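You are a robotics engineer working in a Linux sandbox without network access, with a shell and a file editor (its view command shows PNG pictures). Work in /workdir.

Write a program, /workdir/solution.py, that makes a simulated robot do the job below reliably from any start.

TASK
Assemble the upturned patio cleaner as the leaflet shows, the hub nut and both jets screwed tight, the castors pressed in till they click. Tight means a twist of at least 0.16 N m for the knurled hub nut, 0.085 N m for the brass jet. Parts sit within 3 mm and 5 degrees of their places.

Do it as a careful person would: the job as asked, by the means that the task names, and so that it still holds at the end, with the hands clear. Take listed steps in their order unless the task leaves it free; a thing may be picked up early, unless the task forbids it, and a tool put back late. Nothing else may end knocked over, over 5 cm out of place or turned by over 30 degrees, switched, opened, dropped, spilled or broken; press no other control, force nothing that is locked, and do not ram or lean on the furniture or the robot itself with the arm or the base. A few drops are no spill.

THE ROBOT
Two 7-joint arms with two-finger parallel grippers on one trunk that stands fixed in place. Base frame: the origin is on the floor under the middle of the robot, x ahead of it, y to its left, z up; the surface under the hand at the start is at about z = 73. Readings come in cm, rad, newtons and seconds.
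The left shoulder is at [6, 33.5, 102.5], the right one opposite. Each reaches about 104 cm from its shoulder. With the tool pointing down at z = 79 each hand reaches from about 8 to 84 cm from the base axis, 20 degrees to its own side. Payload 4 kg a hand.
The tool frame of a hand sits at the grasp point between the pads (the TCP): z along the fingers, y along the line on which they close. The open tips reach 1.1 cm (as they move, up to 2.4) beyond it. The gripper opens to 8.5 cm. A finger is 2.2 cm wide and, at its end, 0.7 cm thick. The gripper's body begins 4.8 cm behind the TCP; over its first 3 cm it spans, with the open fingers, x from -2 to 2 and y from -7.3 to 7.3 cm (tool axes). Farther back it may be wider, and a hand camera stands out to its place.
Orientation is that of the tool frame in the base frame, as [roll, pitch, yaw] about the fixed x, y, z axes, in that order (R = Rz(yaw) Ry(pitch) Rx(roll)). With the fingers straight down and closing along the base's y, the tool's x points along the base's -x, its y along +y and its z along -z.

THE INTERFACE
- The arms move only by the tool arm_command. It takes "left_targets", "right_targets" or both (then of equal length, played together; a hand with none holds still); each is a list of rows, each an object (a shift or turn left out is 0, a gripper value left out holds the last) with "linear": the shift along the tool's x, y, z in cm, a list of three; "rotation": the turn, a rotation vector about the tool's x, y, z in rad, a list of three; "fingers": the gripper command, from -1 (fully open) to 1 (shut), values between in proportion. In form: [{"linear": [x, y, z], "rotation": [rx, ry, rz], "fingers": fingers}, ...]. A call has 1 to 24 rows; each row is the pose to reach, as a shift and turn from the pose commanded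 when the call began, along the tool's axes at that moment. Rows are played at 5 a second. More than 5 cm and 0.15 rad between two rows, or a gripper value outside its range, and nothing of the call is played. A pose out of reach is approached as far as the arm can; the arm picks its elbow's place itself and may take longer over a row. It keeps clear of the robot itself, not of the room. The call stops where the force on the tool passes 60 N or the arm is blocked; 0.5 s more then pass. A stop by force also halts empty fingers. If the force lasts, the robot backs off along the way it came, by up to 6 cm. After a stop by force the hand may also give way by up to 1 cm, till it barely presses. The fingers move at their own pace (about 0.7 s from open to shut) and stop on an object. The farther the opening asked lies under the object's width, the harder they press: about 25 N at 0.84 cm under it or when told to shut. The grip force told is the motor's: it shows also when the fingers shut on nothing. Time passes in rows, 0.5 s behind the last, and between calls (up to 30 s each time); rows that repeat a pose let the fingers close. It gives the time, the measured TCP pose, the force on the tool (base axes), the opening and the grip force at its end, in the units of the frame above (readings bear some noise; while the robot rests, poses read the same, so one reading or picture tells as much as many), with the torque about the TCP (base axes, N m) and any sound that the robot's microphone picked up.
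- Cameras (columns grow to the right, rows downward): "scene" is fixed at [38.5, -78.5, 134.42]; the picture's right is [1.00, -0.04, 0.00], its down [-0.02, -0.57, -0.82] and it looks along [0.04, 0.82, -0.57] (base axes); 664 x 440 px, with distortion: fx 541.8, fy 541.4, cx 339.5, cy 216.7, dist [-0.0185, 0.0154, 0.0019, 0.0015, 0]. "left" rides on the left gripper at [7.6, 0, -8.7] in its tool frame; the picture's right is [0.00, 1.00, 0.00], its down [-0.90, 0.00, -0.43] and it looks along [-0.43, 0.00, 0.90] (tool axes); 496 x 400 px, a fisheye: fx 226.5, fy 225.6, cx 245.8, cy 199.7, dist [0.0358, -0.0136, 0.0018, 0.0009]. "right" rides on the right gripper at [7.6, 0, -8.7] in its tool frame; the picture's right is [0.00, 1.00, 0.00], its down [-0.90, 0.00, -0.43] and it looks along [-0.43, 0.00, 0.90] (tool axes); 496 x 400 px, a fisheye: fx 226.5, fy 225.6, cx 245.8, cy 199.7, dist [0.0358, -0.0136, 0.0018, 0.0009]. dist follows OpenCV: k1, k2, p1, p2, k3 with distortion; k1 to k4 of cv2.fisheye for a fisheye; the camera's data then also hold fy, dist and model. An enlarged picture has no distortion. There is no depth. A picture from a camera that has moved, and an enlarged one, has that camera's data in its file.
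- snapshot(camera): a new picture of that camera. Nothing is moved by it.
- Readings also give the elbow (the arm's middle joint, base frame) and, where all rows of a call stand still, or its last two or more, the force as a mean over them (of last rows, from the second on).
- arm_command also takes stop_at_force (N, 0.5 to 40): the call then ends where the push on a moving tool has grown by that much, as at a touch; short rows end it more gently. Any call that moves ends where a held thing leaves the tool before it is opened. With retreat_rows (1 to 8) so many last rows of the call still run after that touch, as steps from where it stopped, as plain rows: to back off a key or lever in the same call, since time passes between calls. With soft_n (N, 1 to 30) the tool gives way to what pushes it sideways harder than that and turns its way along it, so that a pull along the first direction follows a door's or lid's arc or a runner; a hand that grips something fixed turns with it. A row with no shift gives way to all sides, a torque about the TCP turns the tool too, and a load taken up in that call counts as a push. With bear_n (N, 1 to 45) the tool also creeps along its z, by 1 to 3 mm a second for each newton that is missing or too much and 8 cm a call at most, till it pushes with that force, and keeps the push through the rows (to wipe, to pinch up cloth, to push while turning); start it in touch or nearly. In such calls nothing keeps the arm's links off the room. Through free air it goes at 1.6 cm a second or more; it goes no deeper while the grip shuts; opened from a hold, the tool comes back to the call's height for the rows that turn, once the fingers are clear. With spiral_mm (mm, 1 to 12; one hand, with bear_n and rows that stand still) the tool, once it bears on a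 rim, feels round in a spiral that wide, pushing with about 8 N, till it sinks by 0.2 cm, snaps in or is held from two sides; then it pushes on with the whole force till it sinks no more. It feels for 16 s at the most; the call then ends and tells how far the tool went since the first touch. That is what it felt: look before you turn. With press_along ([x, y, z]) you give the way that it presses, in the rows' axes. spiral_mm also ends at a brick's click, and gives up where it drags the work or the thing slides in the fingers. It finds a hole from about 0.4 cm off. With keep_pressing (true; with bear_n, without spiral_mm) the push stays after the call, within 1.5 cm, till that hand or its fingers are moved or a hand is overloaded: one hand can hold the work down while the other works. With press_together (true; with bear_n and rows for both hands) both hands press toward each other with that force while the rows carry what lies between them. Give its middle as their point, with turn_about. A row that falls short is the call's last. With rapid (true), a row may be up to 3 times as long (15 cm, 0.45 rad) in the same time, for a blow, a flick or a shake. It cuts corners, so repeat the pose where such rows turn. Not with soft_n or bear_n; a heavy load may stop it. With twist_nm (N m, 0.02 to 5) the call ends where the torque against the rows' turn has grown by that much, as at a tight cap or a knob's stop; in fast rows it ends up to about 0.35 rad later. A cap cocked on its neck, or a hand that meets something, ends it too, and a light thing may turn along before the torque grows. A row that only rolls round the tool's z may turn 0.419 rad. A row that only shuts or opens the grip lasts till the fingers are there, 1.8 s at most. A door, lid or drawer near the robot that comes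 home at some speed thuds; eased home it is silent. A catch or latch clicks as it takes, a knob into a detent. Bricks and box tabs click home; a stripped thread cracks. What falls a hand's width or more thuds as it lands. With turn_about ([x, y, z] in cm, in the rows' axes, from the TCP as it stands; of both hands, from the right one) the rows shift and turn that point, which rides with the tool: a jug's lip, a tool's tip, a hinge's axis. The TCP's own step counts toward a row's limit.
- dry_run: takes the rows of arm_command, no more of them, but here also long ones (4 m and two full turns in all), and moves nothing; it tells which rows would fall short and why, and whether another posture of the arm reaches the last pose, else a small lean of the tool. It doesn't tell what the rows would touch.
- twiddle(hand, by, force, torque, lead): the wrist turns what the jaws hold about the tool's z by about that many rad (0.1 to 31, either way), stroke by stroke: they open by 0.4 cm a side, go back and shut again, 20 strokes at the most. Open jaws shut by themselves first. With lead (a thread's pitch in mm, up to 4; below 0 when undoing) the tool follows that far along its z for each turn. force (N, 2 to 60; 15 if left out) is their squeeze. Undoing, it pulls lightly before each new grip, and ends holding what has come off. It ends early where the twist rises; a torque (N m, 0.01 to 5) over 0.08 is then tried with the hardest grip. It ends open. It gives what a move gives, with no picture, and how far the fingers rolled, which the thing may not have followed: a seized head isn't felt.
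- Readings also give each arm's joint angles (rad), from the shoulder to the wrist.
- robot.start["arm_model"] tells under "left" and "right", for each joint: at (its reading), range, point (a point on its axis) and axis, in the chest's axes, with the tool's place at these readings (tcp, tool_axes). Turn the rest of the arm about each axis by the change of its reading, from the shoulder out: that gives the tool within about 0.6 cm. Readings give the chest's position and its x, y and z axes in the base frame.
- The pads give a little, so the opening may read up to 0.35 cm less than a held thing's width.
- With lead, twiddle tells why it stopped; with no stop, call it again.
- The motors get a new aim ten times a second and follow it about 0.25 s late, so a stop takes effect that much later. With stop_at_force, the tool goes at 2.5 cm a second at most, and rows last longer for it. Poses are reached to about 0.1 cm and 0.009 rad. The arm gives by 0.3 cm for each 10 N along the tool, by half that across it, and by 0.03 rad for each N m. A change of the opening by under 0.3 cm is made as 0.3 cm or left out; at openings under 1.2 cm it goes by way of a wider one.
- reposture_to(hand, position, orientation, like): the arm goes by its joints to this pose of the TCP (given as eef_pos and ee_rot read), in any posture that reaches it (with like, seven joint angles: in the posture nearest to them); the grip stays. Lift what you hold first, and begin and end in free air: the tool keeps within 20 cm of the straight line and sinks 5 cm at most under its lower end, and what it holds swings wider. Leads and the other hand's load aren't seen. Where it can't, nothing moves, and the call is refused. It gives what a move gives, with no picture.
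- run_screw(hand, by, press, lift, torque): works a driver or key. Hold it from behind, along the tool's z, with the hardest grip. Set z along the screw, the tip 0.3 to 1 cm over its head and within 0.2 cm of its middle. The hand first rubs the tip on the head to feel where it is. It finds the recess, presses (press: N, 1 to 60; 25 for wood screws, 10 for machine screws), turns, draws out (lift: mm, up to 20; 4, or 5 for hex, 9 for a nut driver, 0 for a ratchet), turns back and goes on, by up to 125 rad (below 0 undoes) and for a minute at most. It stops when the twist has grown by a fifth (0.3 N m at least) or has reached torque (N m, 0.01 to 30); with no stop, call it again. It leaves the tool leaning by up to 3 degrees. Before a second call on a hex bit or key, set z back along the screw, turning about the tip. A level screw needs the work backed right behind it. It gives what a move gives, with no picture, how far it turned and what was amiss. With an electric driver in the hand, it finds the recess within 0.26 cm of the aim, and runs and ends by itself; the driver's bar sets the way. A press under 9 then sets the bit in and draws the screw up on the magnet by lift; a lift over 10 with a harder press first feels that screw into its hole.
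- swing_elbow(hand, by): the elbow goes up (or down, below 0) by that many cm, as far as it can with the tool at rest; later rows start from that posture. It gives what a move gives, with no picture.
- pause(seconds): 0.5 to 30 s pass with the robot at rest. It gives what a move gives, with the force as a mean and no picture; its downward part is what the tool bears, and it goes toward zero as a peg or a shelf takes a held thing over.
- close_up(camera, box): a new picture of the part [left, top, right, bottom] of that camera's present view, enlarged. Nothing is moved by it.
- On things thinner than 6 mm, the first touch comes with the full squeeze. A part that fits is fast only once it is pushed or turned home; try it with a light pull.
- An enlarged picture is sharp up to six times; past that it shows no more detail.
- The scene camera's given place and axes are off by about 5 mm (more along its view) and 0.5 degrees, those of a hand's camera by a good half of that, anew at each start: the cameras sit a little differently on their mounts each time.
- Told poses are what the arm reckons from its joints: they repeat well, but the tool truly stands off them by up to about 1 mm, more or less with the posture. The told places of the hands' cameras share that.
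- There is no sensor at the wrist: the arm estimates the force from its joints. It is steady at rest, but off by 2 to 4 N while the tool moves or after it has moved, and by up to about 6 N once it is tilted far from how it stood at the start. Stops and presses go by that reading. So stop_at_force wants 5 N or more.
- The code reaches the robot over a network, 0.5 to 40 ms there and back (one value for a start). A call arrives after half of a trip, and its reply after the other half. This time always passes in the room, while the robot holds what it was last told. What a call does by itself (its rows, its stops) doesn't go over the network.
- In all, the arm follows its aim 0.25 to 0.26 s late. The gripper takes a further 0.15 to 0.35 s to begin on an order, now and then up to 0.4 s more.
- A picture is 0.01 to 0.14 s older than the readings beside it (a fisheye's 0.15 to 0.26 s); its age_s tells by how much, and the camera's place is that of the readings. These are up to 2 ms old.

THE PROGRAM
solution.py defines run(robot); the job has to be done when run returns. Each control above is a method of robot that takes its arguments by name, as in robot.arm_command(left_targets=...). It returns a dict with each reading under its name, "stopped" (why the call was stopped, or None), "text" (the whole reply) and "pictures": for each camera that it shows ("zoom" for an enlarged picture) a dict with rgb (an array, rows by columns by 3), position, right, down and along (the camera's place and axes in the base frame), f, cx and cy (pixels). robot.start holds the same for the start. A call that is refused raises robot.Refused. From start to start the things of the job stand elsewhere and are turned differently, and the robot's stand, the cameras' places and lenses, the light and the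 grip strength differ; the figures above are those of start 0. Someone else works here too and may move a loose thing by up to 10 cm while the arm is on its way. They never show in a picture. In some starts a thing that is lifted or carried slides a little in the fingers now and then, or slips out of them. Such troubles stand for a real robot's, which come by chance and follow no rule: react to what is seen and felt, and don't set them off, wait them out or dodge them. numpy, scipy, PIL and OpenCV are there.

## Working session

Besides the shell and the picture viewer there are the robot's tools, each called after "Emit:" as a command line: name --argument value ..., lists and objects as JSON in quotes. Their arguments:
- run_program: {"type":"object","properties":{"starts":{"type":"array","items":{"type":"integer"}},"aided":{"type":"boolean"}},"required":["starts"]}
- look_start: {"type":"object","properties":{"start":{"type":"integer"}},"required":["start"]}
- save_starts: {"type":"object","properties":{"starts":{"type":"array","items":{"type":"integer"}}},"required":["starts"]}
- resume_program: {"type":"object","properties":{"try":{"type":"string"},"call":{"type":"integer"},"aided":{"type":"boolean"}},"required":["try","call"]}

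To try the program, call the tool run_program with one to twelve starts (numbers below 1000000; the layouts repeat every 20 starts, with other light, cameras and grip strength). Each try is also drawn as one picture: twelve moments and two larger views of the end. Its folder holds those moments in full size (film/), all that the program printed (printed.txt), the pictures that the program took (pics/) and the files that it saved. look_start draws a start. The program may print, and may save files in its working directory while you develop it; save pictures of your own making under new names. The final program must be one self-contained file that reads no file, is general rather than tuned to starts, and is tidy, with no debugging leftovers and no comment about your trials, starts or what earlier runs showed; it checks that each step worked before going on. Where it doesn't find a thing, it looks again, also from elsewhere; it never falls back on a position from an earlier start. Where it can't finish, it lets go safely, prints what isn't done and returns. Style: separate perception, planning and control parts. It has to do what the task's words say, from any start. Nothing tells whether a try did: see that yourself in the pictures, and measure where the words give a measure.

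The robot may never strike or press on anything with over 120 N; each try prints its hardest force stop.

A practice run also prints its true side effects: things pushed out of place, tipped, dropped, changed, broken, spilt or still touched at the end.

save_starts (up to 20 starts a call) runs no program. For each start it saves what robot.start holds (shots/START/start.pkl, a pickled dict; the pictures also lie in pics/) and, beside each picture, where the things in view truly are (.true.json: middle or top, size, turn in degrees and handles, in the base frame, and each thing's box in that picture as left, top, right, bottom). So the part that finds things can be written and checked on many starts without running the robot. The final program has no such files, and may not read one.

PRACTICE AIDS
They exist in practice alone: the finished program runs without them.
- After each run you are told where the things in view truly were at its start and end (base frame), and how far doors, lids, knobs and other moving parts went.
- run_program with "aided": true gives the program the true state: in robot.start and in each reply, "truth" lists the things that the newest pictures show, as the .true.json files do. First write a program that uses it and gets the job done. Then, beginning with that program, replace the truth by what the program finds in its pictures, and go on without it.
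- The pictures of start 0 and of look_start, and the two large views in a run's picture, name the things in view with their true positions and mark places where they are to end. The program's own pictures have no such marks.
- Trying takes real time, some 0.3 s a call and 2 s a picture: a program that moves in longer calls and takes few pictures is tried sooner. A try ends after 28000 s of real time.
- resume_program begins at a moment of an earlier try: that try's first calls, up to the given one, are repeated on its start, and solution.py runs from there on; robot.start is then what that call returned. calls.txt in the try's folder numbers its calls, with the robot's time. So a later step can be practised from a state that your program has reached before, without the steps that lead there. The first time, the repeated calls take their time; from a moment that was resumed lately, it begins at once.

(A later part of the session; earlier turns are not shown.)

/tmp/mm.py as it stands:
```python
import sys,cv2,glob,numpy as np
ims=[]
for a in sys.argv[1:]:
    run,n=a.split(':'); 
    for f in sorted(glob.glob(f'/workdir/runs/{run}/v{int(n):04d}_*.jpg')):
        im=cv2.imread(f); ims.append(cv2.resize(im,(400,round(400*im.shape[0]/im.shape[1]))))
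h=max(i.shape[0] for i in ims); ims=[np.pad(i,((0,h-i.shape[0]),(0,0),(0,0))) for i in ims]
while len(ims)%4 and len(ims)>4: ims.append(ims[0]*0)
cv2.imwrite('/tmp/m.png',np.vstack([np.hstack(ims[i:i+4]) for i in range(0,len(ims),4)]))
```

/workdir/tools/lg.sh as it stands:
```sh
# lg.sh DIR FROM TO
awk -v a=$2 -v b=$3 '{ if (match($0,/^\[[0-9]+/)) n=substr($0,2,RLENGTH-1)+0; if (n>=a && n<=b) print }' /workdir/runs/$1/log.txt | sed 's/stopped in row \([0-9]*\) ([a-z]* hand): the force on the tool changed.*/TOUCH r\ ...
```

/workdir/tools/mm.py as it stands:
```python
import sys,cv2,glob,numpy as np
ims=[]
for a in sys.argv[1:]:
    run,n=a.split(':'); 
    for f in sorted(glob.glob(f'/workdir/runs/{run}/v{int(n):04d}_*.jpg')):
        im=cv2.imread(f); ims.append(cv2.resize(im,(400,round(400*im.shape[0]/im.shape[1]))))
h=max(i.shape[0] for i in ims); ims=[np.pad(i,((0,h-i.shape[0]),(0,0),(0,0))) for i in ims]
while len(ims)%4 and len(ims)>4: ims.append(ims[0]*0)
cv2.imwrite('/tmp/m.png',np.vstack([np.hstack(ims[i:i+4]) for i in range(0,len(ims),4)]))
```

Emit:
run_program --starts '[60,61,64,68,74,75,76,77,78,79]' --aided true

```text
start 60: the program ran to its end; ended at 1378 s after 699 calls; force stops 0; side effects: none; picture: runs/034_start60/film.png
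truly, at the start (base frame, cm): patio cleaner deck middle [41.2, 3.2, 75.9], turned 98.0 degrees; ball bearing middle [60.4, 9.0, 73.6], turned 40.0 degrees; seal collar middle [34.2, 20.8, 73.4], turned 63.0 degrees; spray bar middle [47.0, 21.3, 73.6], turned -2.0 degrees; knurled hub nut middle [38.1, 27.3, 73.7], turned -142.0 degrees; castor middle [30.8, -19.6, 74.0], turned -116.0 degrees; castor middle [62.2, -30.4, 74.0], turned 167.0 degrees; castor middle [59.3, -17.4, 74.1], turned 159.0 degrees; castor middle [42.2, -26.0, 74.0], turned 144.0 degrees; brass jet middle [60.4, -10.6, 73.8], turned 171.0 degrees; brass jet middle [60.0, -2.6, 73.8], turned 112.0 degrees; cup seal middle [49.8, -33.8, 73.4], turned -90.0 degrees; cup seal middle [42.9, -34.1, 73.4], turned -90.0 degrees; hollow dowel middle [56.5, -34.0, 73.6], turned -90.0 degrees; cup seal middle [36.8, -33.6, 73.4], turned -90.0 degrees; seal retainer middle [49.7, -40.4, 73.5], turned -90.0 degrees
truly, at the end (base frame, cm): patio cleaner deck middle [41.2, 3.1, 75.9], turned 99.0 degrees; ball bearing middle [41.2, 3.1, 74.8], turned 51.0 degrees; seal collar middle [41.2, 3.1, 75.9], turned 54.0 degrees; spray bar middle [41.2, 3.1, 76.9], turned -82.0 degrees; knurled hub nut middle [41.2, 3.1, 78.3], turned -151.0 degrees; castor middle [30.0, 10.8, 76.9], turned -82.0 degrees; castor middle [49.6, 13.8, 76.9], turned -80.0 degrees; castor middle [32.9, -8.8, 76.9], turned -82.0 degrees; castor middle [52.5, -5.8, 76.9], turned -81.0 degrees; brass jet middle [42.3, -4.6, 77.9], turned -7.0 degrees; brass jet middle [40.0, 10.8, 77.9], turned 170.0 degrees; alloy pump head middle [36.0, -57.0, 75.5], turned -90.0 degrees; brown mailer front wall middle [31.3, 51.5, 73.1],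 turned to 0.0 degrees (shut 90.0, open 0.0); brown mailer middle [38.7, 51.5, 73.1], turned -90.0 degrees; brown mailer right front ear middle [31.4, 41.0, 73.1], turned to -0.0 degrees (shut 90.0, open 0.0); seal retainer middle [36.5, -40.2, 73.5], turned -90.0 degrees
truly, parts that move: brown mailer right inner wall turns from 90 (shut) to 0 (open) degrees: -0 at the start, -0 to -0 on the way, -0 at the end; brown mailer right wall top turns from 90 (shut) to 0 (open) degrees: -0 at the start, -0 to -0 on the way, -0 at the end; brown mailer right outer wall turns from 90 (shut) to 0 (open) degrees: -0 at the start, -0 to -0 on the way, -0 at the end; brown mailer right front ear turns from 90 (shut) to 0 (open) degrees: -0 at the start, -0 to -0 on the way, -0 at the end; brown mailer right lid wing turns from 90 (shut) to 0 (open) degrees: 0 at the start, 0 to 0 on the way, 0 at the end; brown mailer right back ear turns from 90 (shut) to 0 (open) degrees: 0 at the start, 0 to 0 on the way, 0 at the end; brown mailer front wall turns from 90 (shut) to 0 (open) degrees: 0 at the start, 0 to 0 on the way, 0 at the end; brown mailer left front ear turns from 90 (shut) to 0 (open) degrees: -0 at the start, -0 to -0 on the way, -0 at the end
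[699] The patio cleaner is assembled.

start 61: the program ran to its end; ended at 1497 s after 776 calls; force stops 0; side effects: none; picture: runs/034_start61/film.png
truly, at the start (base frame, cm): patio cleaner deck middle [48.0, 8.5, 75.9], turned -90.0 degrees; ball bearing middle [51.6, 25.3, 73.6], turned -64.0 degrees; seal collar middle [45.7, 41.0, 73.4], turned -101.0 degrees; spray bar middle [49.2, 31.8, 73.6], turned 2.0 degrees; knurled hub nut middle [37.6, 26.0, 73.7], turned -135.0 degrees; castor middle [36.1, -10.2, 74.3], turned -11.0 degrees; castor middle [33.3, -17.3, 74.0], turned -159.0 degrees; castor middle [30.8, -1.6, 74.0], turned -105.0 degrees; castor middle [59.1, -9.2, 74.2], turned 154.0 degrees; brass jet middle [32.1, 10.5, 73.8], turned 63.0 degrees; brass jet middle [50.2, -19.1, 73.8], turned -130.0 degrees; hollow dowel middle [56.5, -24.0, 73.6], turned -90.0 degrees; cup seal middle [49.8, -23.8, 73.4], turned -90.0 degrees; cup seal middle [42.9, -24.1, 73.4], turned -90.0 degrees; hollow dowel middle [56.5, -30.5, 73.6], turned -90.0 degrees; seal retainer middle [49.7, -30.4, 73.5], turned -90.0 degrees
truly, at the end (base frame, cm): patio cleaner deck middle [48.1, 8.6, 75.9], turned -90.0 degrees; ball bearing middle [48.2, 8.6, 74.8], turned -88.0 degrees; seal collar middle [48.1, 8.5, 75.9], turned -135.0 degrees; spray bar middle [48.1, 8.6, 76.9], turned -90.0 degrees; knurled hub nut middle [48.1, 8.6, 78.3], turned -147.0 degrees; castor middle [58.0, -1.9, 76.9], turned -90.0 degrees; castor middle [58.1, 17.9, 76.9], turned -90.0 degrees; castor middle [38.2, 17.9, 76.9], turned -90.0 degrees; castor middle [38.2, -1.9, 76.9], turned -92.0 degrees; brass jet middle [48.1, 0.8, 77.9], turned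 -2.0 degrees; brass jet middle [48.1, 16.4, 77.9], turned -1.0 degrees; alloy pump head middle [36.0, -47.0, 75.5], turned -90.0 degrees; brown mailer right front ear middle [31.4, 51.0, 73.1], turned to -0.0 degrees (shut 90.0, open 0.0); brown mailer right outer wall middle [38.7, 49.8, 73.1], turned to -0.0 degrees (shut 90.0, open 0.0); brown mailer right wall top middle [38.7, 46.7, 73.1], turned to -0.0 degrees (shut 90.0, open 0.0); brown mailer right inner wall middle [38.7, 43.7, 73.1], turned to -0.0 degrees (shut 90.0, open 0.0)
truly, parts that move: brown mailer right inner wall turns from 90 (shut) to 0 (open) degrees: -0 at the start, -0 to -0 on the way, -0 at the end; brown mailer right wall top turns from 90 (shut) to 0 (open) degrees: -0 at the start, -0 to -0 on the way, -0 at the end; brown mailer right front ear turns from 90 (shut) to 0 (open) degrees: -0 at the start, -0 to -0 on the way, -0 at the end; brown mailer right outer wall turns from 90 (shut) to 0 (open) degrees: -0 at the start, -0 to -0 on the way, -0 at the end; brown mailer right back ear turns from 90 (shut) to 0 (open) degrees: 0 at the start, 0 to 0 on the way, 0 at the end; brown mailer right lid wing turns from 90 (shut) to 0 (open) degrees: 0 at the start, 0 to 0 on the way, 0 at the end; brown mailer front wall turns from 90 (shut) to 0 (open) degrees: 0 at the start, 0 to 0 on the way, 0 at the end
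[79] Setback: the ball bearing isn't where it was seen
[776] The patio cleaner is assembled.

start 64: the program ran to its end; ended at 1373 s after 694 calls; force stops 0; side effects: none; picture: runs/034_start64/film.png
truly, at the start (base frame, cm): patio cleaner deck middle [43.7, 8.4, 75.9], turned -90.0 degrees; ball bearing middle [35.4, 34.2, 73.6], turned -16.0 degrees; seal collar middle [40.5, 28.5, 73.4], turned 24.0 degrees; spray bar middle [27.9, 28.7, 73.6], turned -97.0 degrees; knurled hub nut middle [54.9, 34.0, 73.7], turned 27.0 degrees; castor middle [28.7, -8.4, 74.0], turned 135.0 degrees; castor middle [23.5, 5.6, 74.0], turned 126.0 degrees; castor middle [25.1, 14.1, 74.0], turned -141.0 degrees; castor middle [51.4, -6.5, 76.2], turned -67.0 degrees; brass jet middle [24.7, -1.8, 73.8], turned -9.0 degrees; brass jet middle [58.6, 5.1, 73.8], turned 33.0 degrees; hollow dowel middle [51.5, -24.0, 73.6], turned -90.0 degrees; leaflet middle [73.7, 1.4, 86.3], turned -87.0 degrees; cup seal middle [44.8, -23.8, 73.4], turned -90.0 degrees; hollow dowel middle [51.5, -30.5, 73.6], turned -90.0 degrees; cup seal middle [37.9, -24.1, 73.4], turned -90.0 degrees
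truly, at the end (base frame, cm): patio cleaner deck middle [43.7, 8.4, 75.9], turned -89.0 degrees; ball bearing middle [43.7, 8.4, 74.8], turned -32.0 degrees; seal collar middle [43.7, 8.4, 75.9], turned 26.0 degrees; spray bar middle [43.7, 8.4, 76.9], turned -89.0 degrees; knurled hub nut middle [43.7, 8.4, 78.3], turned -1.0 degrees; castor middle [33.7, 17.6, 76.9], turned -89.0 degrees; castor middle [53.7, -2.0, 76.9], turned -89.0 degrees; castor middle [33.9, -2.2, 76.9], turned -92.0 degrees; castor middle [53.5, 17.8, 76.9], turned -89.0 degrees; brass jet middle [43.9, 0.6, 77.9], turned -29.0 degrees; brass jet middle [43.6, 16.2, 77.9], turned 1.0 degrees; alloy pump head middle [31.0, -47.0, 75.5], turned -90.0 degrees; brown mailer right outer wall middle [33.7, 49.8, 73.1], turned to -0.0 degrees (shut 90.0, open 0.0); brown mailer right wall top middle [33.7, 46.7, 73.1], turned to -0.0 degrees (shut 90.0, open 0.0); brown mailer right front ear middle [26.4, 51.0, 73.1], turned to -0.0 degrees (shut 90.0, open 0.0); brown mailer right inner wall middle [33.7, 43.7, 73.1], turned to -0.0 degrees (shut 90.0, open 0.0)
truly, parts that move: brown mailer right inner wall turns from 90 (shut) to 0 (open) degrees: -0 at the start, -0 to -0 on the way, -0 at the end; brown mailer right wall top turns from 90 (shut) to 0 (open) degrees: -0 at the start, -0 to -0 on the way, -0 at the end; brown mailer right outer wall turns from 90 (shut) to 0 (open) degrees: -0 at the start, -0 to -0 on the way, -0 at the end; brown mailer right front ear turns from 90 (shut) to 0 (open) degrees: -0 at the start, -0 to -0 on the way, -0 at the end; brown mailer right lid wing turns from 90 (shut) to 0 (open) degrees: 0 at the start, 0 to 0 on the way, 0 at the end; brown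 mailer right back ear turns from 90 (shut) to 0 (open) degrees: 0 at the start, 0 to 0 on the way, 0 at the end
[513] Setback: the castor lies otherwise than planned for
[694] The patio cleaner is assembled.

start 68: the program ran to its end; ended at 1272 s after 760 calls; force stops 0; side effects: none; picture: runs/034_start68/film.png
truly, at the start (base frame, cm): patio cleaner deck middle [49.8, -5.7, 75.9], turned -90.0 degrees; ball bearing middle [52.8, 17.2, 73.6], turned 22.0 degrees; seal collar middle [36.5, 9.4, 73.4], turned 78.0 degrees; spray bar middle [36.5, 19.0, 73.6], turned 176.0 degrees; knurled hub nut middle [51.1, 9.1, 73.7], turned -73.0 degrees; castor middle [45.0, -20.0, 74.0], turned -103.0 degrees; castor middle [32.4, -11.9, 74.0], turned -43.0 degrees; castor middle [63.0, -31.8, 74.0], turned 172.0 degrees; castor middle [30.4, -24.0, 74.0], turned -108.0 degrees; brass jet middle [62.1, -20.5, 73.8], turned -87.0 degrees; brass jet middle [32.6, -18.6, 73.8], turned 67.0 degrees; cup seal middle [42.9, -39.1, 73.4], turned -90.0 degrees; cup seal middle [49.8, -38.8, 73.4], turned -90.0 degrees; cup seal middle [36.8, -38.6, 73.4], turned -90.0 degrees; seal retainer middle [43.1, -45.7, 73.5], turned -90.0 degrees; hollow dowel middle [56.5, -39.0, 73.6], turned -90.0 degrees
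truly, at the end (base frame, cm): patio cleaner deck middle [49.8, -5.8, 75.9], turned -90.0 degrees; ball bearing middle [49.8, -5.8, 74.8], turned 8.0 degrees; seal collar middle [49.8, -5.8, 75.9], turned 49.0 degrees; spray bar middle [49.8, -5.8, 76.9], turned 87.0 degrees; knurled hub nut middle [49.8, -5.8, 78.3], turned -82.0 degrees; castor middle [45.0, -20.0, 74.0], turned -103.0 degrees; castor middle [32.4, -11.9, 74.0], turned -43.0 degrees; castor middle [63.0, -31.8, 74.0], turned 172.0 degrees; castor middle [30.4, -24.0, 74.0], turned -108.0 degrees; brass jet middle [49.3, -13.6, 77.7], turned -33.0 degrees; brass jet middle [12.4, -10.1, 5.4], turned 59.0 degrees; alloy pump head middle [36.0, -62.0, 75.5], turned -90.0 degrees; brown mailer front wall middle [31.3, 46.5, 73.1], turned to 0.0 degrees (shut 90.0, open 0.0); seal retainer middle [36.5, -45.2, 73.5], turned -90.0 degrees; brown mailer left front ear middle [31.4, 57.0, 73.1], turned to -0.0 degrees (shut 90.0, open 0.0); brown mailer middle [38.7, 46.5, 73.1], turned -90.0 degrees
truly, parts that move: brown mailer right inner wall turns from 90 (shut) to 0 (open) degrees: -0 at the start, -0 to -0 on the way, -0 at the end; brown mailer right front ear turns from 90 (shut) to 0 (open) degrees: -0 at the start, -0 to -0 on the way, -0 at the end; brown mailer right wall top turns from 90 (shut) to 0 (open) degrees: -0 at the start, -0 to -0 on the way, -0 at the end; brown mailer right outer wall turns from 90 (shut) to 0 (open) degrees: -0 at the start, -0 to -0 on the way, -0 at the end; brown mailer front wall turns from 90 (shut) to 0 (open) degrees: 0 at the start, 0 to 0 on the way, 0 at the end; brown mailer right lid wing turns from 90 (shut) to 0 (open) degrees: 0 at the start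, 0 to 0 on the way, 0 at the end; brown mailer right back ear turns from 90 (shut) to 0 (open) degrees: 0 at the start, 0 to 0 on the way, 0 at the end; brown mailer left front ear turns from 90 (shut) to 0 (open) degrees: -0 at the start, -0 to -0 on the way, -0 at the end
[194] Setback: the hub nut doesn't look the same twice
[335] Setback: the brass jet left the fingers
[488] Setback: no brass jet is to be seen
[554] Setback: the brass jet is hidden from the hand's camera
[559] Setback: the brass jet isn't where it was seen
[625] Setback: no brass jet is to be seen
[694] Setback: the brass jet isn't where it was seen
[757] Setback: the brass jet is hidden from the hand's camera
[760] Not done: brass jet, castor, castor, castor, castor

start 74: the program ran to its end; ended at 1416 s after 709 calls; force stops 0; side effects: none; picture: runs/034_start74/film.png
truly, at the start (base frame, cm): patio cleaner deck middle [48.0, 8.5, 75.9], turned -90.0 degrees; ball bearing middle [58.0, 25.9, 73.6], turned 81.0 degrees; seal collar middle [50.6, 25.6, 73.4], turned -77.0 degrees; spray bar middle [42.6, 32.7, 73.6], turned 173.0 degrees; knurled hub nut middle [29.3, 15.5, 73.7], turned 125.0 degrees; castor middle [63.9, -7.3, 74.0], turned -91.0 degrees; castor middle [32.3, -17.4, 74.0], turned -113.0 degrees; castor middle [30.4, -2.0, 74.0], turned 61.0 degrees; castor middle [64.1, 7.2, 74.0], turned -176.0 degrees; brass jet middle [51.9, -14.1, 73.8], turned -150.0 degrees; brass jet middle [39.9, -14.1, 73.8], turned 61.0 degrees; cup seal middle [42.9, -24.1, 73.4], turned -90.0 degrees; cup seal middle [49.8, -23.8, 73.4], turned -90.0 degrees; cup seal middle [36.8, -23.6, 73.4], turned -90.0 degrees; grease tin middle [53.5, 42.3, 73.8],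 turned -75.0 degrees; hollow dowel middle [56.5, -24.0, 73.6], turned -90.0 degrees
truly, at the end (base frame, cm): patio cleaner deck middle [48.0, 8.5, 75.9], turned -90.0 degrees; ball bearing middle [48.0, 8.5, 74.8], turned 54.0 degrees; seal collar middle [48.0, 8.5, 75.9], turned -90.0 degrees; spray bar middle [48.0, 8.5, 76.9], turned 90.0 degrees; knurled hub nut middle [48.0, 8.5, 78.3], turned 95.0 degrees; castor middle [57.9, -2.0, 76.9], turned -89.0 degrees; castor middle [38.1, -1.9, 76.9], turned -90.0 degrees; castor middle [38.2, 17.9, 76.9], turned -89.0 degrees; castor middle [57.9, 17.8, 76.9], turned -90.0 degrees; brass jet middle [48.0, 0.7, 77.9], turned -154.0 degrees; brass jet middle [48.1, 16.3, 77.9], turned 165.0 degrees; alloy pump head middle [36.0, -47.0, 75.5], turned -90.0 degrees; brown mailer right front ear middle [31.4, 51.0, 73.1], turned to -0.0 degrees (shut 90.0, open 0.0); brown mailer right outer wall middle [38.7, 49.9, 73.1], turned to -0.0 degrees (shut 90.0, open 0.0); brown mailer right wall top middle [38.7, 46.7, 73.1], turned to -0.0 degrees (shut 90.0, open 0.0); brown mailer right inner wall middle [38.7, 43.7, 73.1], turned to -0.0 degrees (shut 90.0, open 0.0)
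truly, parts that move: brown mailer right inner wall turns from 90 (shut) to 0 (open) degrees: -0 at the start, -0 to -0 on the way, -0 at the end; brown mailer right wall top turns from 90 (shut) to 0 (open) degrees: -0 at the start, -0 to -0 on the way, -0 at the end; brown mailer right outer wall turns from 90 (shut) to 0 (open) degrees: -0 at the start, -0 to -0 on the way, -0 at the end; brown mailer right front ear turns from 90 (shut) to 0 (open) degrees: -0 at the start, -0 to -0 on the way, -0 at the end; brown mailer right back ear turns from 90 (shut) to 0 (open) degrees: 0 at the start, 0 to 0 on the way, 0 at the end; brown mailer right lid wing turns from 90 (shut) to 0 (open) degrees: 0 at the start, 0 to 0 on the way, 0 at the end; brown mailer front wall turns from 90 (shut) to 0 (open) degrees: 0 at the start, 0 to 0 on the way, 0 at the end
[709] The patio cleaner is assembled.

start 75: the program ran to its end; ended at 1349 s after 690 calls; force stops 0; side effects: none; picture: runs/034_start75/film.png
truly, at the start (base frame, cm): patio cleaner deck middle [47.6, -2.1, 75.9], turned -93.0 degrees; ball bearing middle [54.0, 14.4, 73.6], turned -115.0 degrees; seal collar middle [42.0, 24.8, 73.4], turned 145.0 degrees; spray bar middle [29.1, 16.2, 73.6], turned -100.0 degrees; knurled hub nut middle [62.8, 10.8, 73.7], turned -110.0 degrees; castor middle [42.1, 17.2, 74.0], turned -131.0 degrees; castor middle [29.7, -3.7, 74.0], turned 96.0 degrees; castor middle [30.6, -24.5, 74.0], turned 2.0 degrees; castor middle [52.6, -26.7, 74.0], turned -98.0 degrees; brass jet middle [64.1, -18.1, 73.8], turned -3.0 degrees; brass jet middle [63.7, -1.2, 73.8], turned -146.0 degrees; grease tin middle [53.5, 32.3, 73.8], turned -75.0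 degrees; cup seal middle [49.8, -33.8, 73.4], turned -90.0 degrees; cup seal middle [42.9, -34.1, 73.4], turned -90.0 degrees; brown mailer right inner wall middle [38.7, 33.7, 73.1], turned to -0.0 degrees (shut 90.0, open 0.0); hollow dowel middle [56.5, -34.0, 73.6], turned -90.0 degrees
truly, at the end (base frame, cm): patio cleaner deck middle [47.7, -2.1, 75.9], turned -92.0 degrees; ball bearing middle [47.7, -2.2, 74.8], turned -114.0 degrees; seal collar middle [47.7, -2.2, 75.9], turned 126.0 degrees; spray bar middle [47.7, -2.1, 76.9], turned -92.0 degrees; knurled hub nut middle [47.7, -2.1, 78.3], turned -107.0 degrees; castor middle [38.1, 7.5, 76.9], turned -92.0 degrees; castor middle [37.4, -12.2, 76.9], turned -90.0 degrees; castor middle [57.1, -13.0, 76.9], turned -92.0 degrees; castor middle [57.9, 6.7, 76.9], turned -91.0 degrees; brass jet middle [48.0, 5.7, 77.9], turned 179.0 degrees; brass jet middle [47.4, -9.9, 77.9], turned -3.0 degrees; alloy pump head middle [36.0, -57.0, 75.5], turned -90.0 degrees; brown mailer front wall middle [31.3, 51.5, 73.1], turned to 0.0 degrees (shut 90.0, open 0.0); brown mailer middle [38.7, 51.5, 73.1], turned -90.0 degrees; brown mailer right front ear middle [31.4, 41.0, 73.1], turned to -0.0 degrees (shut 90.0, open 0.0); seal retainer middle [36.5, -40.2, 73.5], turned -90.0 degrees
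truly, parts that move: brown mailer right inner wall turns from 90 (shut) to 0 (open) degrees: -0 at the start, -0 to -0 on the way, -0 at the end; brown mailer right wall top turns from 90 (shut) to 0 (open) degrees: -0 at the start, -0 to -0 on the way, -0 at the end; brown mailer right outer wall turns from 90 (shut) to 0 (open) degrees: -0 at the start, -0 to -0 on the way, -0 at the end; brown mailer right front ear turns from 90 (shut) to 0 (open) degrees: -0 at the start, -0 to -0 on the way, -0 at the end; brown mailer right lid wing turns from 90 (shut) to 0 (open) degrees: 0 at the start, 0 to 0 on the way, 0 at the end; brown mailer right back ear turns from 90 (shut) to 0 (open) degrees: 0 at the start, 0 to 0 on the way, 0 at the end; brown mailer front wall turns from 90 (shut) to 0 (open) degrees: 0 at the start, 0 to 0 on the way, 0 at the end; brown mailer left front ear turns from 90 (shut) to 0 (open) degrees: -0 at the start, -0 to -0 on the way, -0 at the end
[690] The patio cleaner is assembled.

start 76: the program ran to its end; ended at 1566 s after 813 calls; force stops 0; side effects: none; picture: runs/034_start76/film.png
truly, at the start (base frame, cm): patio cleaner deck middle [53.0, 3.5, 75.9], turned -90.0 degrees; ball bearing middle [59.6, 19.0, 73.6], turned 82.0 degrees; seal collar middle [34.1, -2.4, 73.4], turned -94.0 degrees; spray bar middle [35.7, 21.7, 73.6], turned 101.0 degrees; knurled hub nut middle [60.4, 24.1, 73.7], turned -22.0 degrees; castor middle [64.8, -12.4, 74.0], turned -26.0 degrees; castor middle [55.9, -21.5, 74.0], turned -31.0 degrees; castor middle [45.9, -20.1, 74.0], turned -26.0 degrees; castor middle [68.0, 13.9, 74.0], turned -122.0 degrees; brass jet middle [38.1, -19.2, 73.8], turned -134.0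 degrees; brass jet middle [67.3, -3.4, 73.8], turned 116.0 degrees; cup seal middle [41.8, -28.6, 73.4], turned -90.0 degrees; cup seal middle [47.9, -29.1, 73.4], turned -90.0 degrees; grease tin middle [58.5, 37.3, 73.8], turned -75.0 degrees; brown mailer right inner wall middle [43.7, 38.7, 73.1], turned to -0.0 degrees (shut 90.0, open 0.0); cup seal middle [54.8, -28.8, 73.4], turned -90.0 degrees
truly, at the end (base frame, cm): patio cleaner deck middle [52.9, 3.5, 75.9], turned -90.0 degrees; ball bearing middle [52.9, 3.4, 74.8], turned 64.0 degrees; seal collar middle [52.9, 3.4, 75.9], turned -63.0 degrees; spray bar middle [52.9, 3.4, 76.9], turned 91.0 degrees; knurled hub nut middle [52.9, 3.5, 78.3], turned -54.0 degrees; castor middle [43.0, -7.1, 76.9], turned -89.0 degrees; castor middle [62.8, -7.0, 76.9], turned -89.0 degrees; castor middle [43.0, 12.7, 76.9], turned -91.0 degrees; castor middle [62.8, 12.8, 76.9], turned -90.0 degrees; brass jet middle [53.0, -4.4, 77.9], turned 16.0 degrees; brass jet middle [52.8, 11.2, 77.9], turned 166.0 degrees; alloy pump head middle [41.0, -52.0, 75.5], turned -90.0 degrees; brown mailer right front ear middle [36.4, 46.0, 73.1], turned to -0.0 degrees (shut 90.0, open 0.0); brown mailer front wall middle [36.3, 56.5, 73.1], turned to 0.0 degrees (shut 90.0, open 0.0); brown mailer right outer wall middle [43.7, 44.8, 73.1], turned to -0.0 degrees (shut 90.0, open 0.0); brown mailer middle [43.7, 56.5, 73.1], turned -90.0 degrees
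truly, parts that move: brown mailer right inner wall turns from 90 (shut) to 0 (open) degrees: -0 at the start, -0 to -0 on the way, -0 at the end; brown mailer right wall top turns from 90 (shut) to 0 (open) degrees: -0 at the start, -0 to -0 on the way, -0 at the end; brown mailer right outer wall turns from 90 (shut) to 0 (open) degrees: -0 at the start, -0 to -0 on the way, -0 at the end; brown mailer right front ear turns from 90 (shut) to 0 (open) degrees: -0 at the start, -0 to -0 on the way, -0 at the end; brown mailer right back ear turns from 90 (shut) to 0 (open) degrees: 0 at the start, 0 to 0 on the way, 0 at the end; brown mailer front wall turns from 90 (shut) to 0 (open) degrees: 0 at the start, 0 to 0 on the way, 0 at the end; brown mailer right lid wing turns from 90 (shut) to 0 (open) degrees: 0 at the start, 0 to 0 on the way, 0 at the end
[178] Setback: the hub nut isn't where it was seen
[424] Setback: the brass jet doesn't sit right
[602] Setback: the right hand fell short
[813] The patio cleaner is assembled.

start 77: the program ran to its end; ended at 1376 s after 674 calls; force stops 0; side effects: none; picture: runs/034_start77/film.png
truly, at the start (base frame, cm): patio cleaner deck middle [45.7, -2.7, 75.9], turned 17.0 degrees; ball bearing middle [46.5, 21.3, 73.6], turned -34.0 degrees; seal collar middle [54.4, 17.2, 73.4], turned 75.0 degrees; spray bar middle [32.5, 25.8, 73.6], turned -1.0 degrees; knurled hub nut middle [35.8, 17.9, 73.7], turned 77.0 degrees; castor middle [59.4, -27.4, 74.0], turned -94.0 degrees; castor middle [27.0, -4.1, 74.0], turned -20.0 degrees; castor middle [24.9, 11.6, 74.0], turned -87.0 degrees; castor middle [40.6, -26.6, 74.0], turned 22.0 degrees; brass jet middle [30.4, -26.3, 73.8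], turned 116.0 degrees; brass jet middle [26.2, -15.8, 73.8], turned -28.0 degrees; grease tin middle [48.5, 32.3, 73.8], turned -75.0 degrees; cup seal middle [44.8, -33.8, 73.4], turned -90.0 degrees; hollow dowel middle [51.5, -34.0, 73.6], turned -90.0 degrees; leaflet middle [73.3, 6.2, 86.3], turned -92.0 degrees; cup seal middle [37.9, -34.1, 73.4], turned -90.0 degrees
truly, at the end (base frame, cm): patio cleaner deck middle [45.8, -2.5, 75.9], turned 16.0 degrees; ball bearing middle [45.8, -2.5, 74.8], turned -35.0 degrees; seal collar middle [45.8, -2.5, 75.9], turned 78.0 degrees; spray bar middle [45.7, -2.5, 76.9], turned 16.0 degrees; knurled hub nut middle [45.8, -2.5, 78.3], turned 52.0 degrees; castor middle [52.0, 9.6, 76.9], turned -164.0 degrees; castor middle [57.4, -9.4, 76.9], turned -165.0 degrees; castor middle [32.9, 4.1, 76.9], turned -164.0 degrees; castor middle [38.4, -14.9, 76.9], turned -164.0 degrees; brass jet middle [38.2, -4.6, 77.9], turned -74.0 degrees; brass jet middle [53.2, -0.4, 77.9], turned 119.0 degrees; alloy pump head middle [31.0, -57.0, 75.5], turned -90.0 degrees; brown mailer middle [33.7, 51.5, 73.1], turned -90.0 degrees; brown mailer front wall middle [26.3, 51.5, 73.1], turned to 0.0 degrees (shut 90.0, open 0.0); seal retainer middle [31.5, -40.2, 73.5], turned -90.0 degrees; brown mailer back wall middle [41.1, 51.5, 73.1], turned to -0.0 degrees (shut 90.0, open 0.0)
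truly, parts that move: brown mailer right inner wall turns from 90 (shut) to 0 (open) degrees: -0 at the start, -0 to -0 on the way, -0 at the end; brown mailer right wall top turns from 90 (shut) to 0 (open) degrees: -0 at the start, -0 to -0 on the way, -0 at the end; brown mailer right outer wall turns from 90 (shut) to 0 (open) degrees: -0 at the start, -0 to -0 on the way, -0 at the end; brown mailer right front ear turns from 90 (shut) to 0 (open) degrees: -0 at the start, -0 to -0 on the way, -0 at the end; brown mailer right lid wing turns from 90 (shut) to 0 (open) degrees: 0 at the start, 0 to 0 on the way, 0 at the end; brown mailer right back ear turns from 90 (shut) to 0 (open) degrees: 0 at the start, 0 to 0 on the way, 0 at the end; brown mailer front wall turns from 90 (shut) to 0 (open) degrees: 0 at the start, 0 to 0 on the way, 0 at the end; brown mailer back wall turns from 90 (shut) to 0 (open) degrees: -0 at the start, -0 to -0 on the way, -0 at the end
[674] The patio cleaner is assembled.

start 78: the program ran to its end; ended at 1299 s after 657 calls; force stops 0; side effects: none; picture: runs/034_start78/film.png
truly, at the start (base frame, cm): patio cleaner deck middle [56.6, 6.0, 75.9], turned -94.0 degrees; ball bearing middle [36.7, 10.8, 73.6], turned -19.0 degrees; seal collar middle [61.4, 22.5, 73.4], turned 98.0 degrees; spray bar middle [38.4, 24.2, 73.6], turned -107.0 degrees; knurled hub nut middle [55.2, 23.6, 73.7], turned 37.0 degrees; castor middle [61.2, -22.6, 74.0], turned -67.0 degrees; castor middle [65.2, -12.2, 74.0], turned 82.0 degrees; castor middle [34.9, 1.1, 74.0], turned -170.0 degrees; castor middle [36.6, -8.3, 74.0], turned 141.0 degrees; brass jet middle [53.1, -22.9, 73.8], turned 35.0 degrees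; brass jet middle [43.9, -20.5, 73.8], turned -56.0 degrees; cup seal middle [47.9, -29.1, 73.4], turned -90.0 degrees; cup seal middle [54.8, -28.8, 73.4], turned -90.0 degrees; cup seal middle [41.8, -28.6, 73.4], turned -90.0 degrees; hollow dowel middle [61.5, -29.0, 73.6], turned -90.0 degrees; seal retainer middle [48.1, -35.7, 73.5], turned -90.0 degrees
truly, at the end (base frame, cm): patio cleaner deck middle [56.6, 6.0, 75.9], turned -94.0 degrees; ball bearing middle [56.6, 6.0, 74.8], turned -43.0 degrees; seal collar middle [56.6, 6.0, 75.9], turned 77.0 degrees; spray bar middle [56.6, 6.0, 76.9], turned -93.0 degrees; knurled hub nut middle [56.6, 6.0, 78.3], turned 19.0 degrees; castor middle [46.0, -3.9, 76.9], turned -94.0 degrees; castor middle [67.1, 14.6, 76.9], turned -94.0 degrees; castor middle [65.8, -5.1, 76.9], turned -94.0 degrees; castor middle [47.3, 15.9, 76.9], turned -93.0 degrees; brass jet middle [57.1, 13.8, 77.9], turned -169.0 degrees; brass jet middle [56.2, -1.8, 77.9], turned -4.0 degrees; alloy pump head middle [41.0, -52.0, 75.5], turned -90.0 degrees; brown mailer right front ear middle [36.4, 46.0, 73.1], turned to -0.0 degrees (shut 90.0, open 0.0); brown mailer front wall middle [36.3, 56.5, 73.1], turned to 0.0 degrees (shut 90.0, open 0.0); brown mailer right outer wall middle [43.7, 44.9, 73.1], turned to -0.0 degrees (shut 90.0, open 0.0); brown mailer middle [43.7, 56.5, 73.1], turned -90.0 degrees
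truly, parts that move: brown mailer right inner wall turns from 90 (shut) to 0 (open) degrees: -0 at the start, -0 to -0 on the way, -0 at the end; brown mailer right wall top turns from 90 (shut) to 0 (open) degrees: -0 at the start, -0 to -0 on the way, -0 at the end; brown mailer right front ear turns from 90 (shut) to 0 (open) degrees: -0 at the start, -0 to -0 on the way, -0 at the end; brown mailer right outer wall turns from 90 (shut) to 0 (open) degrees: -0 at the start, -0 to -0 on the way, -0 at the end; brown mailer right back ear turns from 90 (shut) to 0 (open) degrees: 0 at the start, 0 to 0 on the way, 0 at the end; brown mailer front wall turns from 90 (shut) to 0 (open) degrees: 0 at the start, 0 to 0 on the way, 0 at the end; brown mailer right lid wing turns from 90 (shut) to 0 (open) degrees: 0 at the start, 0 to 0 on the way, 0 at the end
[657] The patio cleaner is assembled.

start 79: the program ran to its end; ended at 1325 s after 660 calls; force stops 0; side effects: none; picture: runs/034_start79/film.png
truly, at the start (base frame, cm): patio cleaner deck middle [43.0, -1.5, 75.9], turned -90.0 degrees; ball bearing middle [53.8, 14.1, 73.6], turned -119.0 degrees; seal collar middle [23.9, -0.1, 73.4], turned 172.0 degrees; spray bar middle [29.7, 19.6, 73.6], turned 54.0 degrees; knurled hub nut middle [47.8, 21.5, 73.7], turned 106.0 degrees; castor middle [33.1, -25.0, 74.0], turned 153.0 degrees; castor middle [25.1, -10.5, 74.0], turned -114.0 degrees; castor middle [43.8, -27.4, 74.0], turned 153.0 degrees; castor middle [58.7, -13.1, 74.0], turned -113.0 degrees; brass jet middle [23.7, -21.9, 73.8], turned 130.0 degrees; brass jet middle [26.7, 8.6, 73.8], turned 158.0 degrees; grease tin middle [48.5, 32.3, 73.8], turned -75.0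 degrees; brown mailer right lid wing middle [48.4, 41.8, 73.1], turned to 0.0 degrees (shut 90.0, open 0.0); brown mailer right inner wall middle [33.7, 33.7, 73.1], turned to -0.0 degrees (shut 90.0, open 0.0); brown mailer right back ear middle [41.0, 41.0, 73.1], turned to 0.0 degrees (shut 90.0, open 0.0); hollow dowel middle [51.5, -34.0, 73.6], turned -90.0 degrees
truly, at the end (base frame, cm): patio cleaner deck middle [43.0, -1.5, 75.9], turned -90.0 degrees; ball bearing middle [43.0, -1.5, 74.8], turned -121.0 degrees; seal collar middle [43.0, -1.5, 75.9], turned 152.0 degrees; spray bar middle [43.0, -1.5, 76.9], turned 90.0 degrees; knurled hub nut middle [43.0, -1.5, 78.3], turned 110.0 degrees; castor middle [52.9, 7.8, 76.9], turned -90.0 degrees; castor middle [33.1, 7.8, 76.9], turned -90.0 degrees; castor middle [33.1, -12.0, 76.9], turned -90.0 degrees; castor middle [52.9, -12.0, 76.9], turned -90.0 degrees; brass jet middle [43.0, 6.3, 77.9], turned -150.0 degrees; brass jet middle [43.0, -9.3, 77.9], turned 0.0 degrees; alloy pump head middle [31.0, -57.0, 75.5], turned -90.0 degrees; brown mailer middle [33.7, 51.5, 73.1], turned -90.0 degrees; brown mailer front wall middle [26.3, 51.5, 73.1], turned to 0.0 degrees (shut 90.0, open 0.0); seal retainer middle [31.5, -40.2, 73.5], turned -90.0 degrees; brown mailer back wall middle [41.2, 51.5, 73.1], turned to -0.0 degrees (shut 90.0, open 0.0)
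truly, parts that move: brown mailer right lid wing turns from 90 (shut) to 0 (open) degrees: 0 at the start, 0 to 0 on the way, 0 at the end; brown mailer right inner wall turns from 90 (shut) to 0 (open) degrees: -0 at the start, -0 to -0 on the way, -0 at the end; brown mailer right back ear turns from 90 (shut) to 0 (open) degrees: 0 at the start, 0 to 0 on the way, 0 at the end; brown mailer right wall top turns from 90 (shut) to 0 (open) degrees: -0 at the start, -0 to -0 on the way, -0 at the end; brown mailer right outer wall turns from 90 (shut) to 0 (open) degrees: -0 at the start, -0 to -0 on the way, -0 at the end; brown mailer right front ear turns from 90 (shut) to 0 (open) degrees: -0 at the start, -0 to -0 on the way, -0 at the end; brown mailer front wall turns from 90 (shut) to 0 (open) degrees: 0 at the start, 0 to 0 on the way, 0 at the end; brown mailer back wall turns from 90 (shut) to 0 (open) degrees: -0 at the start, -0 to -0 on the way, -0 at the end
[660] The patio cleaner is assembled.
```

```bash
cd /workdir; sh tools/lg.sh 034_start68 300 340 220; sed -n 322,338p runs/034_start68/calls.txt; sh tools/lg.sh 034_start68 165 200 200 | grep -v "seat s0"; grep -h "left the fingers" -B3 runs/0[23]*/log.txt | grep "reposture\|arm_command" | cut -c1-220 | head -30
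```

```text
[303] seat s0.69 [ 0. 0.04 -0.04 -0. -0. 0.01] deckz 72.94 | deck s0.62 [-0. -0.04 0.04 0. ] play -0.2
[303] stance hub nut [0. 0. 0.41] lean 0.010 yaw -101 s0.83
[306] twiddle {'by': 7.0} [49.86, -5.76, 80.2] F [0.2, 1.6, -0.9] gap 4.22 fingers rolled: 6.999 | strokes: 4
[309] twiddle {'by': 7.0} [49.83, -5.79, 80.09] F [0.8, -0.1, -1.9] gap 4.22 fingers rolled: 6.999 | strokes: 4
[312] twiddle {'by': 7.0} [49.79, -5.75, 80.14] F [-0.8, 0.7, -1.4] gap 4.22 fingers rolled: 2.67 | strokes: 4 | stopped: TIGHT
[313] twiddle {'by': 1.0} [49.77, -5.76, 80.17] F [-0.5, 0.3, -2.0] gap 4.26 fingers rolled: 0.035 | strokes: 2 | stopped: TIGHT
[318] seat s0.73 [-0.02 -0.02 0.05 0. -0. 0.01] deckz 73.04 | deck s0.65 [ 0.03 -0.04 0.04 -0. ] play -0.7
[318] stance hub nut [ 0.03 0. -0.01] lean 0.006 yaw -98 s0.83
[318] *** Fitted: hub nut
[318] CHOOSE brass jet [ 32.56 -18.74 73.8 ] right cost 2.04 w1.85 grasp 1.14 spare 1.4 pick tilt 35d camyaw -23 place tilt 55u camyaw 89 [49.92 1.98 76.84] seat
[325] part brass jet s0.83 lean 90 [ 32.57 -18.66 73.8 ] [ 0.01 0.08 0. 0. 0. -0. ]
[329] part brass jet s0.82 lean 90 [ 32.6 -18.63 73.8 ] [ 0.03 0.03 -0. -0. -0. 0. ]
[335] TRUE brass jet [ 16.9 -10.6 41.6] 65.0 tilt 164
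[335] reposture_to {} [39.61, -8.07, 85.08] F [0.7, -1.7, 0.7] gap 0.0 stopped (right hand): the held thing left the tool; the commanded pose is now the measured one
[335] *** Setback: the brass jet left the fingers
[336] TRUE brass jet [ 12.4 -10.1 5.4] 59.0 tilt 90
[336] reposture_to {} [35.41, -21.94, 92.21] F [1.3, -0.3, -0.1] gap 0.0 heard: thud, thud
322 606.0 s reposture_to
323 608.5 s reposture_to
324 609.5 s pause
325 609.5 s close_up
326 613.7 s arm_command
327 615.2 s arm_command
328 616.2 s pause
329 616.2 s close_up
330 617.6 s arm_command
331 619.5 s arm_command
332 620.8 s arm_command
333 622.5 s arm_command
334 623.7 s arm_command
335 627.5 s reposture_to
336 629.4 s reposture_to
337 631.4 s reposture_to
338 633.1 s arm_command
[165] stance spray bar [-0.02 0.02 -0.16] lean 0.037 yaw 0 s0.79
[165] *** Fitted: spray bar
[165] CHOOSE hub nut [ 36.47 -45.09 74.39] right cost 9.99 w2.78 grasp 1.16 spare 1.4 pick tilt 35d camyaw -81 place tilt 56u camyaw 105 [49.82 -5.77 77.53] seat
[174] part hub nut s0.60 lean 90 [ 36.66 -46.08 74.38] [ 0.2 -0.98 -0.01 -0. -0.02 3.07]
[178] part hub nut s0.64 lean 34 [ 36.33 -43.83 75.13] [-0.33 2.24 0.75 0.97 0.08 -0.1 ]
[182] part hub nut s0.67 lean 22 [ 36.49 -44.81 75.5 ] [ 0.16 -0.98 0.37 -0.03 -0.32 -3.11]
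[185] part hub nut s0.61 lean 23 [ 36.59 -44.95 75.5 ] [ 0.09 -0.14 -0. 0. -0. -0.02]
[189] part hub nut s0.66 lean 24 [ 36.64 -44.96 74.94] [ 0.06 -0.01 -0.56 0. 0.16 0.11]
[194] part hub nut s0.61 lean 24 [ 36.41 -45.05 74.94] [-0.23 -0.09 0. -0. -0. 0.07]
[194] *** Setback: the hub nut doesn't look the same twice
[79 98s c62]    reposture_to {} [48.48, 6.73, 85.84] F [0.6, -0.1, 0.4] gap 0.0 stopped (right hand): the held thing left the tool; the commanded pose is now the measured one
[215 269s c125]    arm_command {} [47.13, 21.31, 85.19] F [-0.9, 0.2, 0.3] gap 0.0 stopped in row 6 (left hand): the held thing left the tool; the commanded pose is now the measured one
[80 102s c57]    arm_command {} [51.73, 25.22, 84.71] F [-0.9, 3.2, 1.2] gap 0.0 stopped in row 5 (left hand): the held thing left the tool; the commanded pose is now the measured one
[400 700s c174]    reposture_to {} [52.98, -8.3, 88.07] F [1.6, 3.8, 3.0] gap 0.0 heard: thud | stopped (left hand): the held thing left the tool; the commanded pose is now the measured one
[784 1473s c187]    arm_command {} [59.12, -24.24, 85.58] F [2.6, 0.5, 1.5] gap 0.0 stopped in row 2 (left hand): the held thing left the tool; the commanded pose is now the measured one
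[576 1193s c173]    arm_command {} [30.57, 0.41, 83.42] F [-1.6, -0.1, -1.8] gap 0.0 stopped in row 5 (right hand): the held thing left the tool; the commanded pose is now the measured one
[82 105s c80]    reposture_to {} [44.98, -2.54, 85.67] F [-0.2, 0.0, -2.2] gap 0.0 stopped (left hand): the held thing left the tool; the commanded pose is now the measured one
[603 1088s c274]    reposture_to {} [53.78, -2.99, 86.13] F [-1.1, 0.2, -1.3] gap 0.0 heard: thud | stopped (left hand): the held thing left the tool; the commanded pose is now the measured one
[986 1385s c345]    reposture_to {} [44.27, -46.1, 102.91] F [0.7, -1.1, -0.2] gap 0.0 stopped (right hand): the held thing left the tool; the commanded pose is now the measured one
[82 106s c75]    reposture_to {} [48.0, 8.54, 85.57] F [-0.4, 1.5, 2.2] gap 0.0 stopped (left hand): the held thing left the tool; the commanded pose is now the measured one
[515 1126s c130]    arm_command {} [31.67, -14.69, 84.1] F [0.1, 0.6, -0.6] gap 0.0 stopped in row 5 (left hand): the held thing left the tool; the commanded pose is now the measured one
[335 628s c131]    reposture_to {} [39.61, -8.07, 85.08] F [0.7, -1.7, 0.7] gap 0.0 stopped (right hand): the held thing left the tool; the commanded pose is now the measured one
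```

```bash
cd /workdir; sh tools/lg.sh 034_start68 0 66 200 | grep -v "seat s0";  sh tools/lg.sh 034_start68 195 275 200 | grep -v "seat s0" | head -24; cat tools/sv.py; python3 tools/mm.py 034_start68:174 034_start68:178 034_start68:189
```

```text
[0] gains [1.04 1. 1.01] [1.01 1. 1. ]
[7] mount left [0.06 0.07 0.04] 0.95
[40] mount right [-0.2 0.16 0.14] 0.95
[66] survey True votes 0.08 
 deck 49.8,-5.7,75.6 90 lean 0 s0.75 
 castor rack 47.0,-23.1,74.1 -0 lean 4 s0.86 
 spray bar 36.5,19.1,73.6 177 lean 0 s0.61 
 ball bearing 52.8,17.3,73.6 13 lean 0 s0.76 
 castor 32.4,-11.9,73.9 137 lean 92 s0.75 
 castor 30.4,-24.1,73.9 72 lean 92 s0.74 
 castor 44.9,-20.1,73.9 77 lean 93 s0.76 
 castor 63.0,-32.0,73.9 -7 lean 96 s0.72 
 blue collar 36.6,9.5,73.4 0 lean 1 s0.80 
 brass jet 62.1,-20.6,73.8 -88 lean 90 s0.57 
 brass jet 32.6,-18.7,73.8 67 lean 90 s0.55 
 hub nut 36.5,-45.1,74.4 9 lean 91 s0.48
[66] CHOOSE ball bearing [52.83 17.29 73.62] right cost 1.79 w3.20 grasp 1.41 spare 1.4 pick tilt 0u camyaw -2 place tilt 0d camyaw -0 [49.8 -5.71 74. ] seat
[254] survey True votes 0.58 
 deck 49.8,-5.7,75.7 90 lean 1 s0.68 
 castor rack 47.0,-23.1,74.1 -0 lean 4 s0.86 
 castor 32.4,-12.0,73.9 137 lean 93 s0.75 
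 castor 30.4,-24.1,73.9 72 lean 91 s0.72 
 castor 63.0,-32.0,73.9 -8 lean 94 s0.71 
 castor 45.0,-20.1,74.0 77 lean 92 s0.70 
 hub nut 51.1,9.2,73.7 -0 lean 0 s0.78 
 brass jet 32.6,-18.7,73.8 67 lean 90 s0.61 
 brass jet 62.1,-20.6,73.8 -88 lean 90 s0.56
[254] CHOOSE hub nut [51.12 9.2 73.74] left cost 1.15 w2.78 grasp 0.86 spare 1.4 pick tilt 0d camyaw -75 place tilt 1d camyaw -15 [49.85 -5.72 77.33] seat
[258] part hub nut s0.80 lean 0 [51.09 9.03 73.74] [-0.03 -0.17 0. -0. -0. -0. ]
[262] part hub nut s0.76 lean 0 [51.08 9.03 73.74] [-0.01 0. -0. -0. -0. 0.01]
[269] held s0.79 [-0.07 -0.02 0. 0. -0. 0. ] gap [2.81]
[274] held s0.78 [ 0.01 0.04 0.01 -0. -0. -0. ] gap [2.81]
# offline survey on the pictures of a run: sv.py RUN N
import sys; sys.path.insert(0,'/workdir/tools')
from pl import *
import json,cv2
def survey_views(run,n,J):
    ns=sorted(int(f.split('bench')[1][:-4]) for f in glob.glob(f'/workdir/runs/{run}/bench*.pkl')); k=min(range(len(ns)),key=lambda i:abs(ns[i]-n))
    gs=[]
    for f in sorted(glob.glob(f'/workdir/runs/{run}/pics/*_zoom.json'),key=lambda f:int(f.split('/')[-1].split('_')[0])):
        j=json.load(open(f)); j['file']=f[:-5]+'.png'
        if gs and np.linalg.norm(np.subtract(gs[-1][0]['position'],j['position']))<.3: gs[-1].append(j)
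        else: gs.append([j])
    gs=[g[-5:] for g in gs if len(g)>=5 and g[0]['position'][2]>106 and abs(g[0]['along'][0]+.43)<.02][8*k:8*k+8]
    for g in gs:
        for j in g: j['rgb']=cv2.imread(j['file'])[:,:,::-1]
    wide,close=[],[]
    for g in gs:
        arm=J.arms[0] if g[0]['position'][1]>1 else J.arms[1]
        tool=pointing_down(np.array(g[0]['position'])-(7.6,0,8.7),math.pi)
        V=[View(j,arm.mount,[apply(tool,c) for c in hand_corners(8.5)],arm.gains) for j in g]; wide.append(V[0]); close+=V[1:]
    return wide,close
if __name__=='__main__':
  for a in sys.argv[1:]:
    run,n=a.split(':'); n=int(n); J=job(run,n); b=J.bench; wide,close=survey_views(run,n,J); t=time.time()
    old=list(b.loose); missing=[s.kind for st in STEPS for s in st if s not in b.fitted]
    b.update(wide,close,{k:missing.count(k) for k in missing})
    print(a,len(wide),f'{time.time()-t:.0f}s deck {b.deck.score:.2f}',' '.join(f"{p.kind.name.split()[-1]} {p.score:.2f}"+('' if any(o.kind is p.kind and o.away(p.middle)<.5 for o in old) else f' NEW{p.middle}') for p in b.loose), 'LOST',[(o.kind.name,o.middle,round(o.score,2)) for o in old if not any(o.kind is p.kind and o.away(p.middle)<.5 for p in b.loose)])
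```

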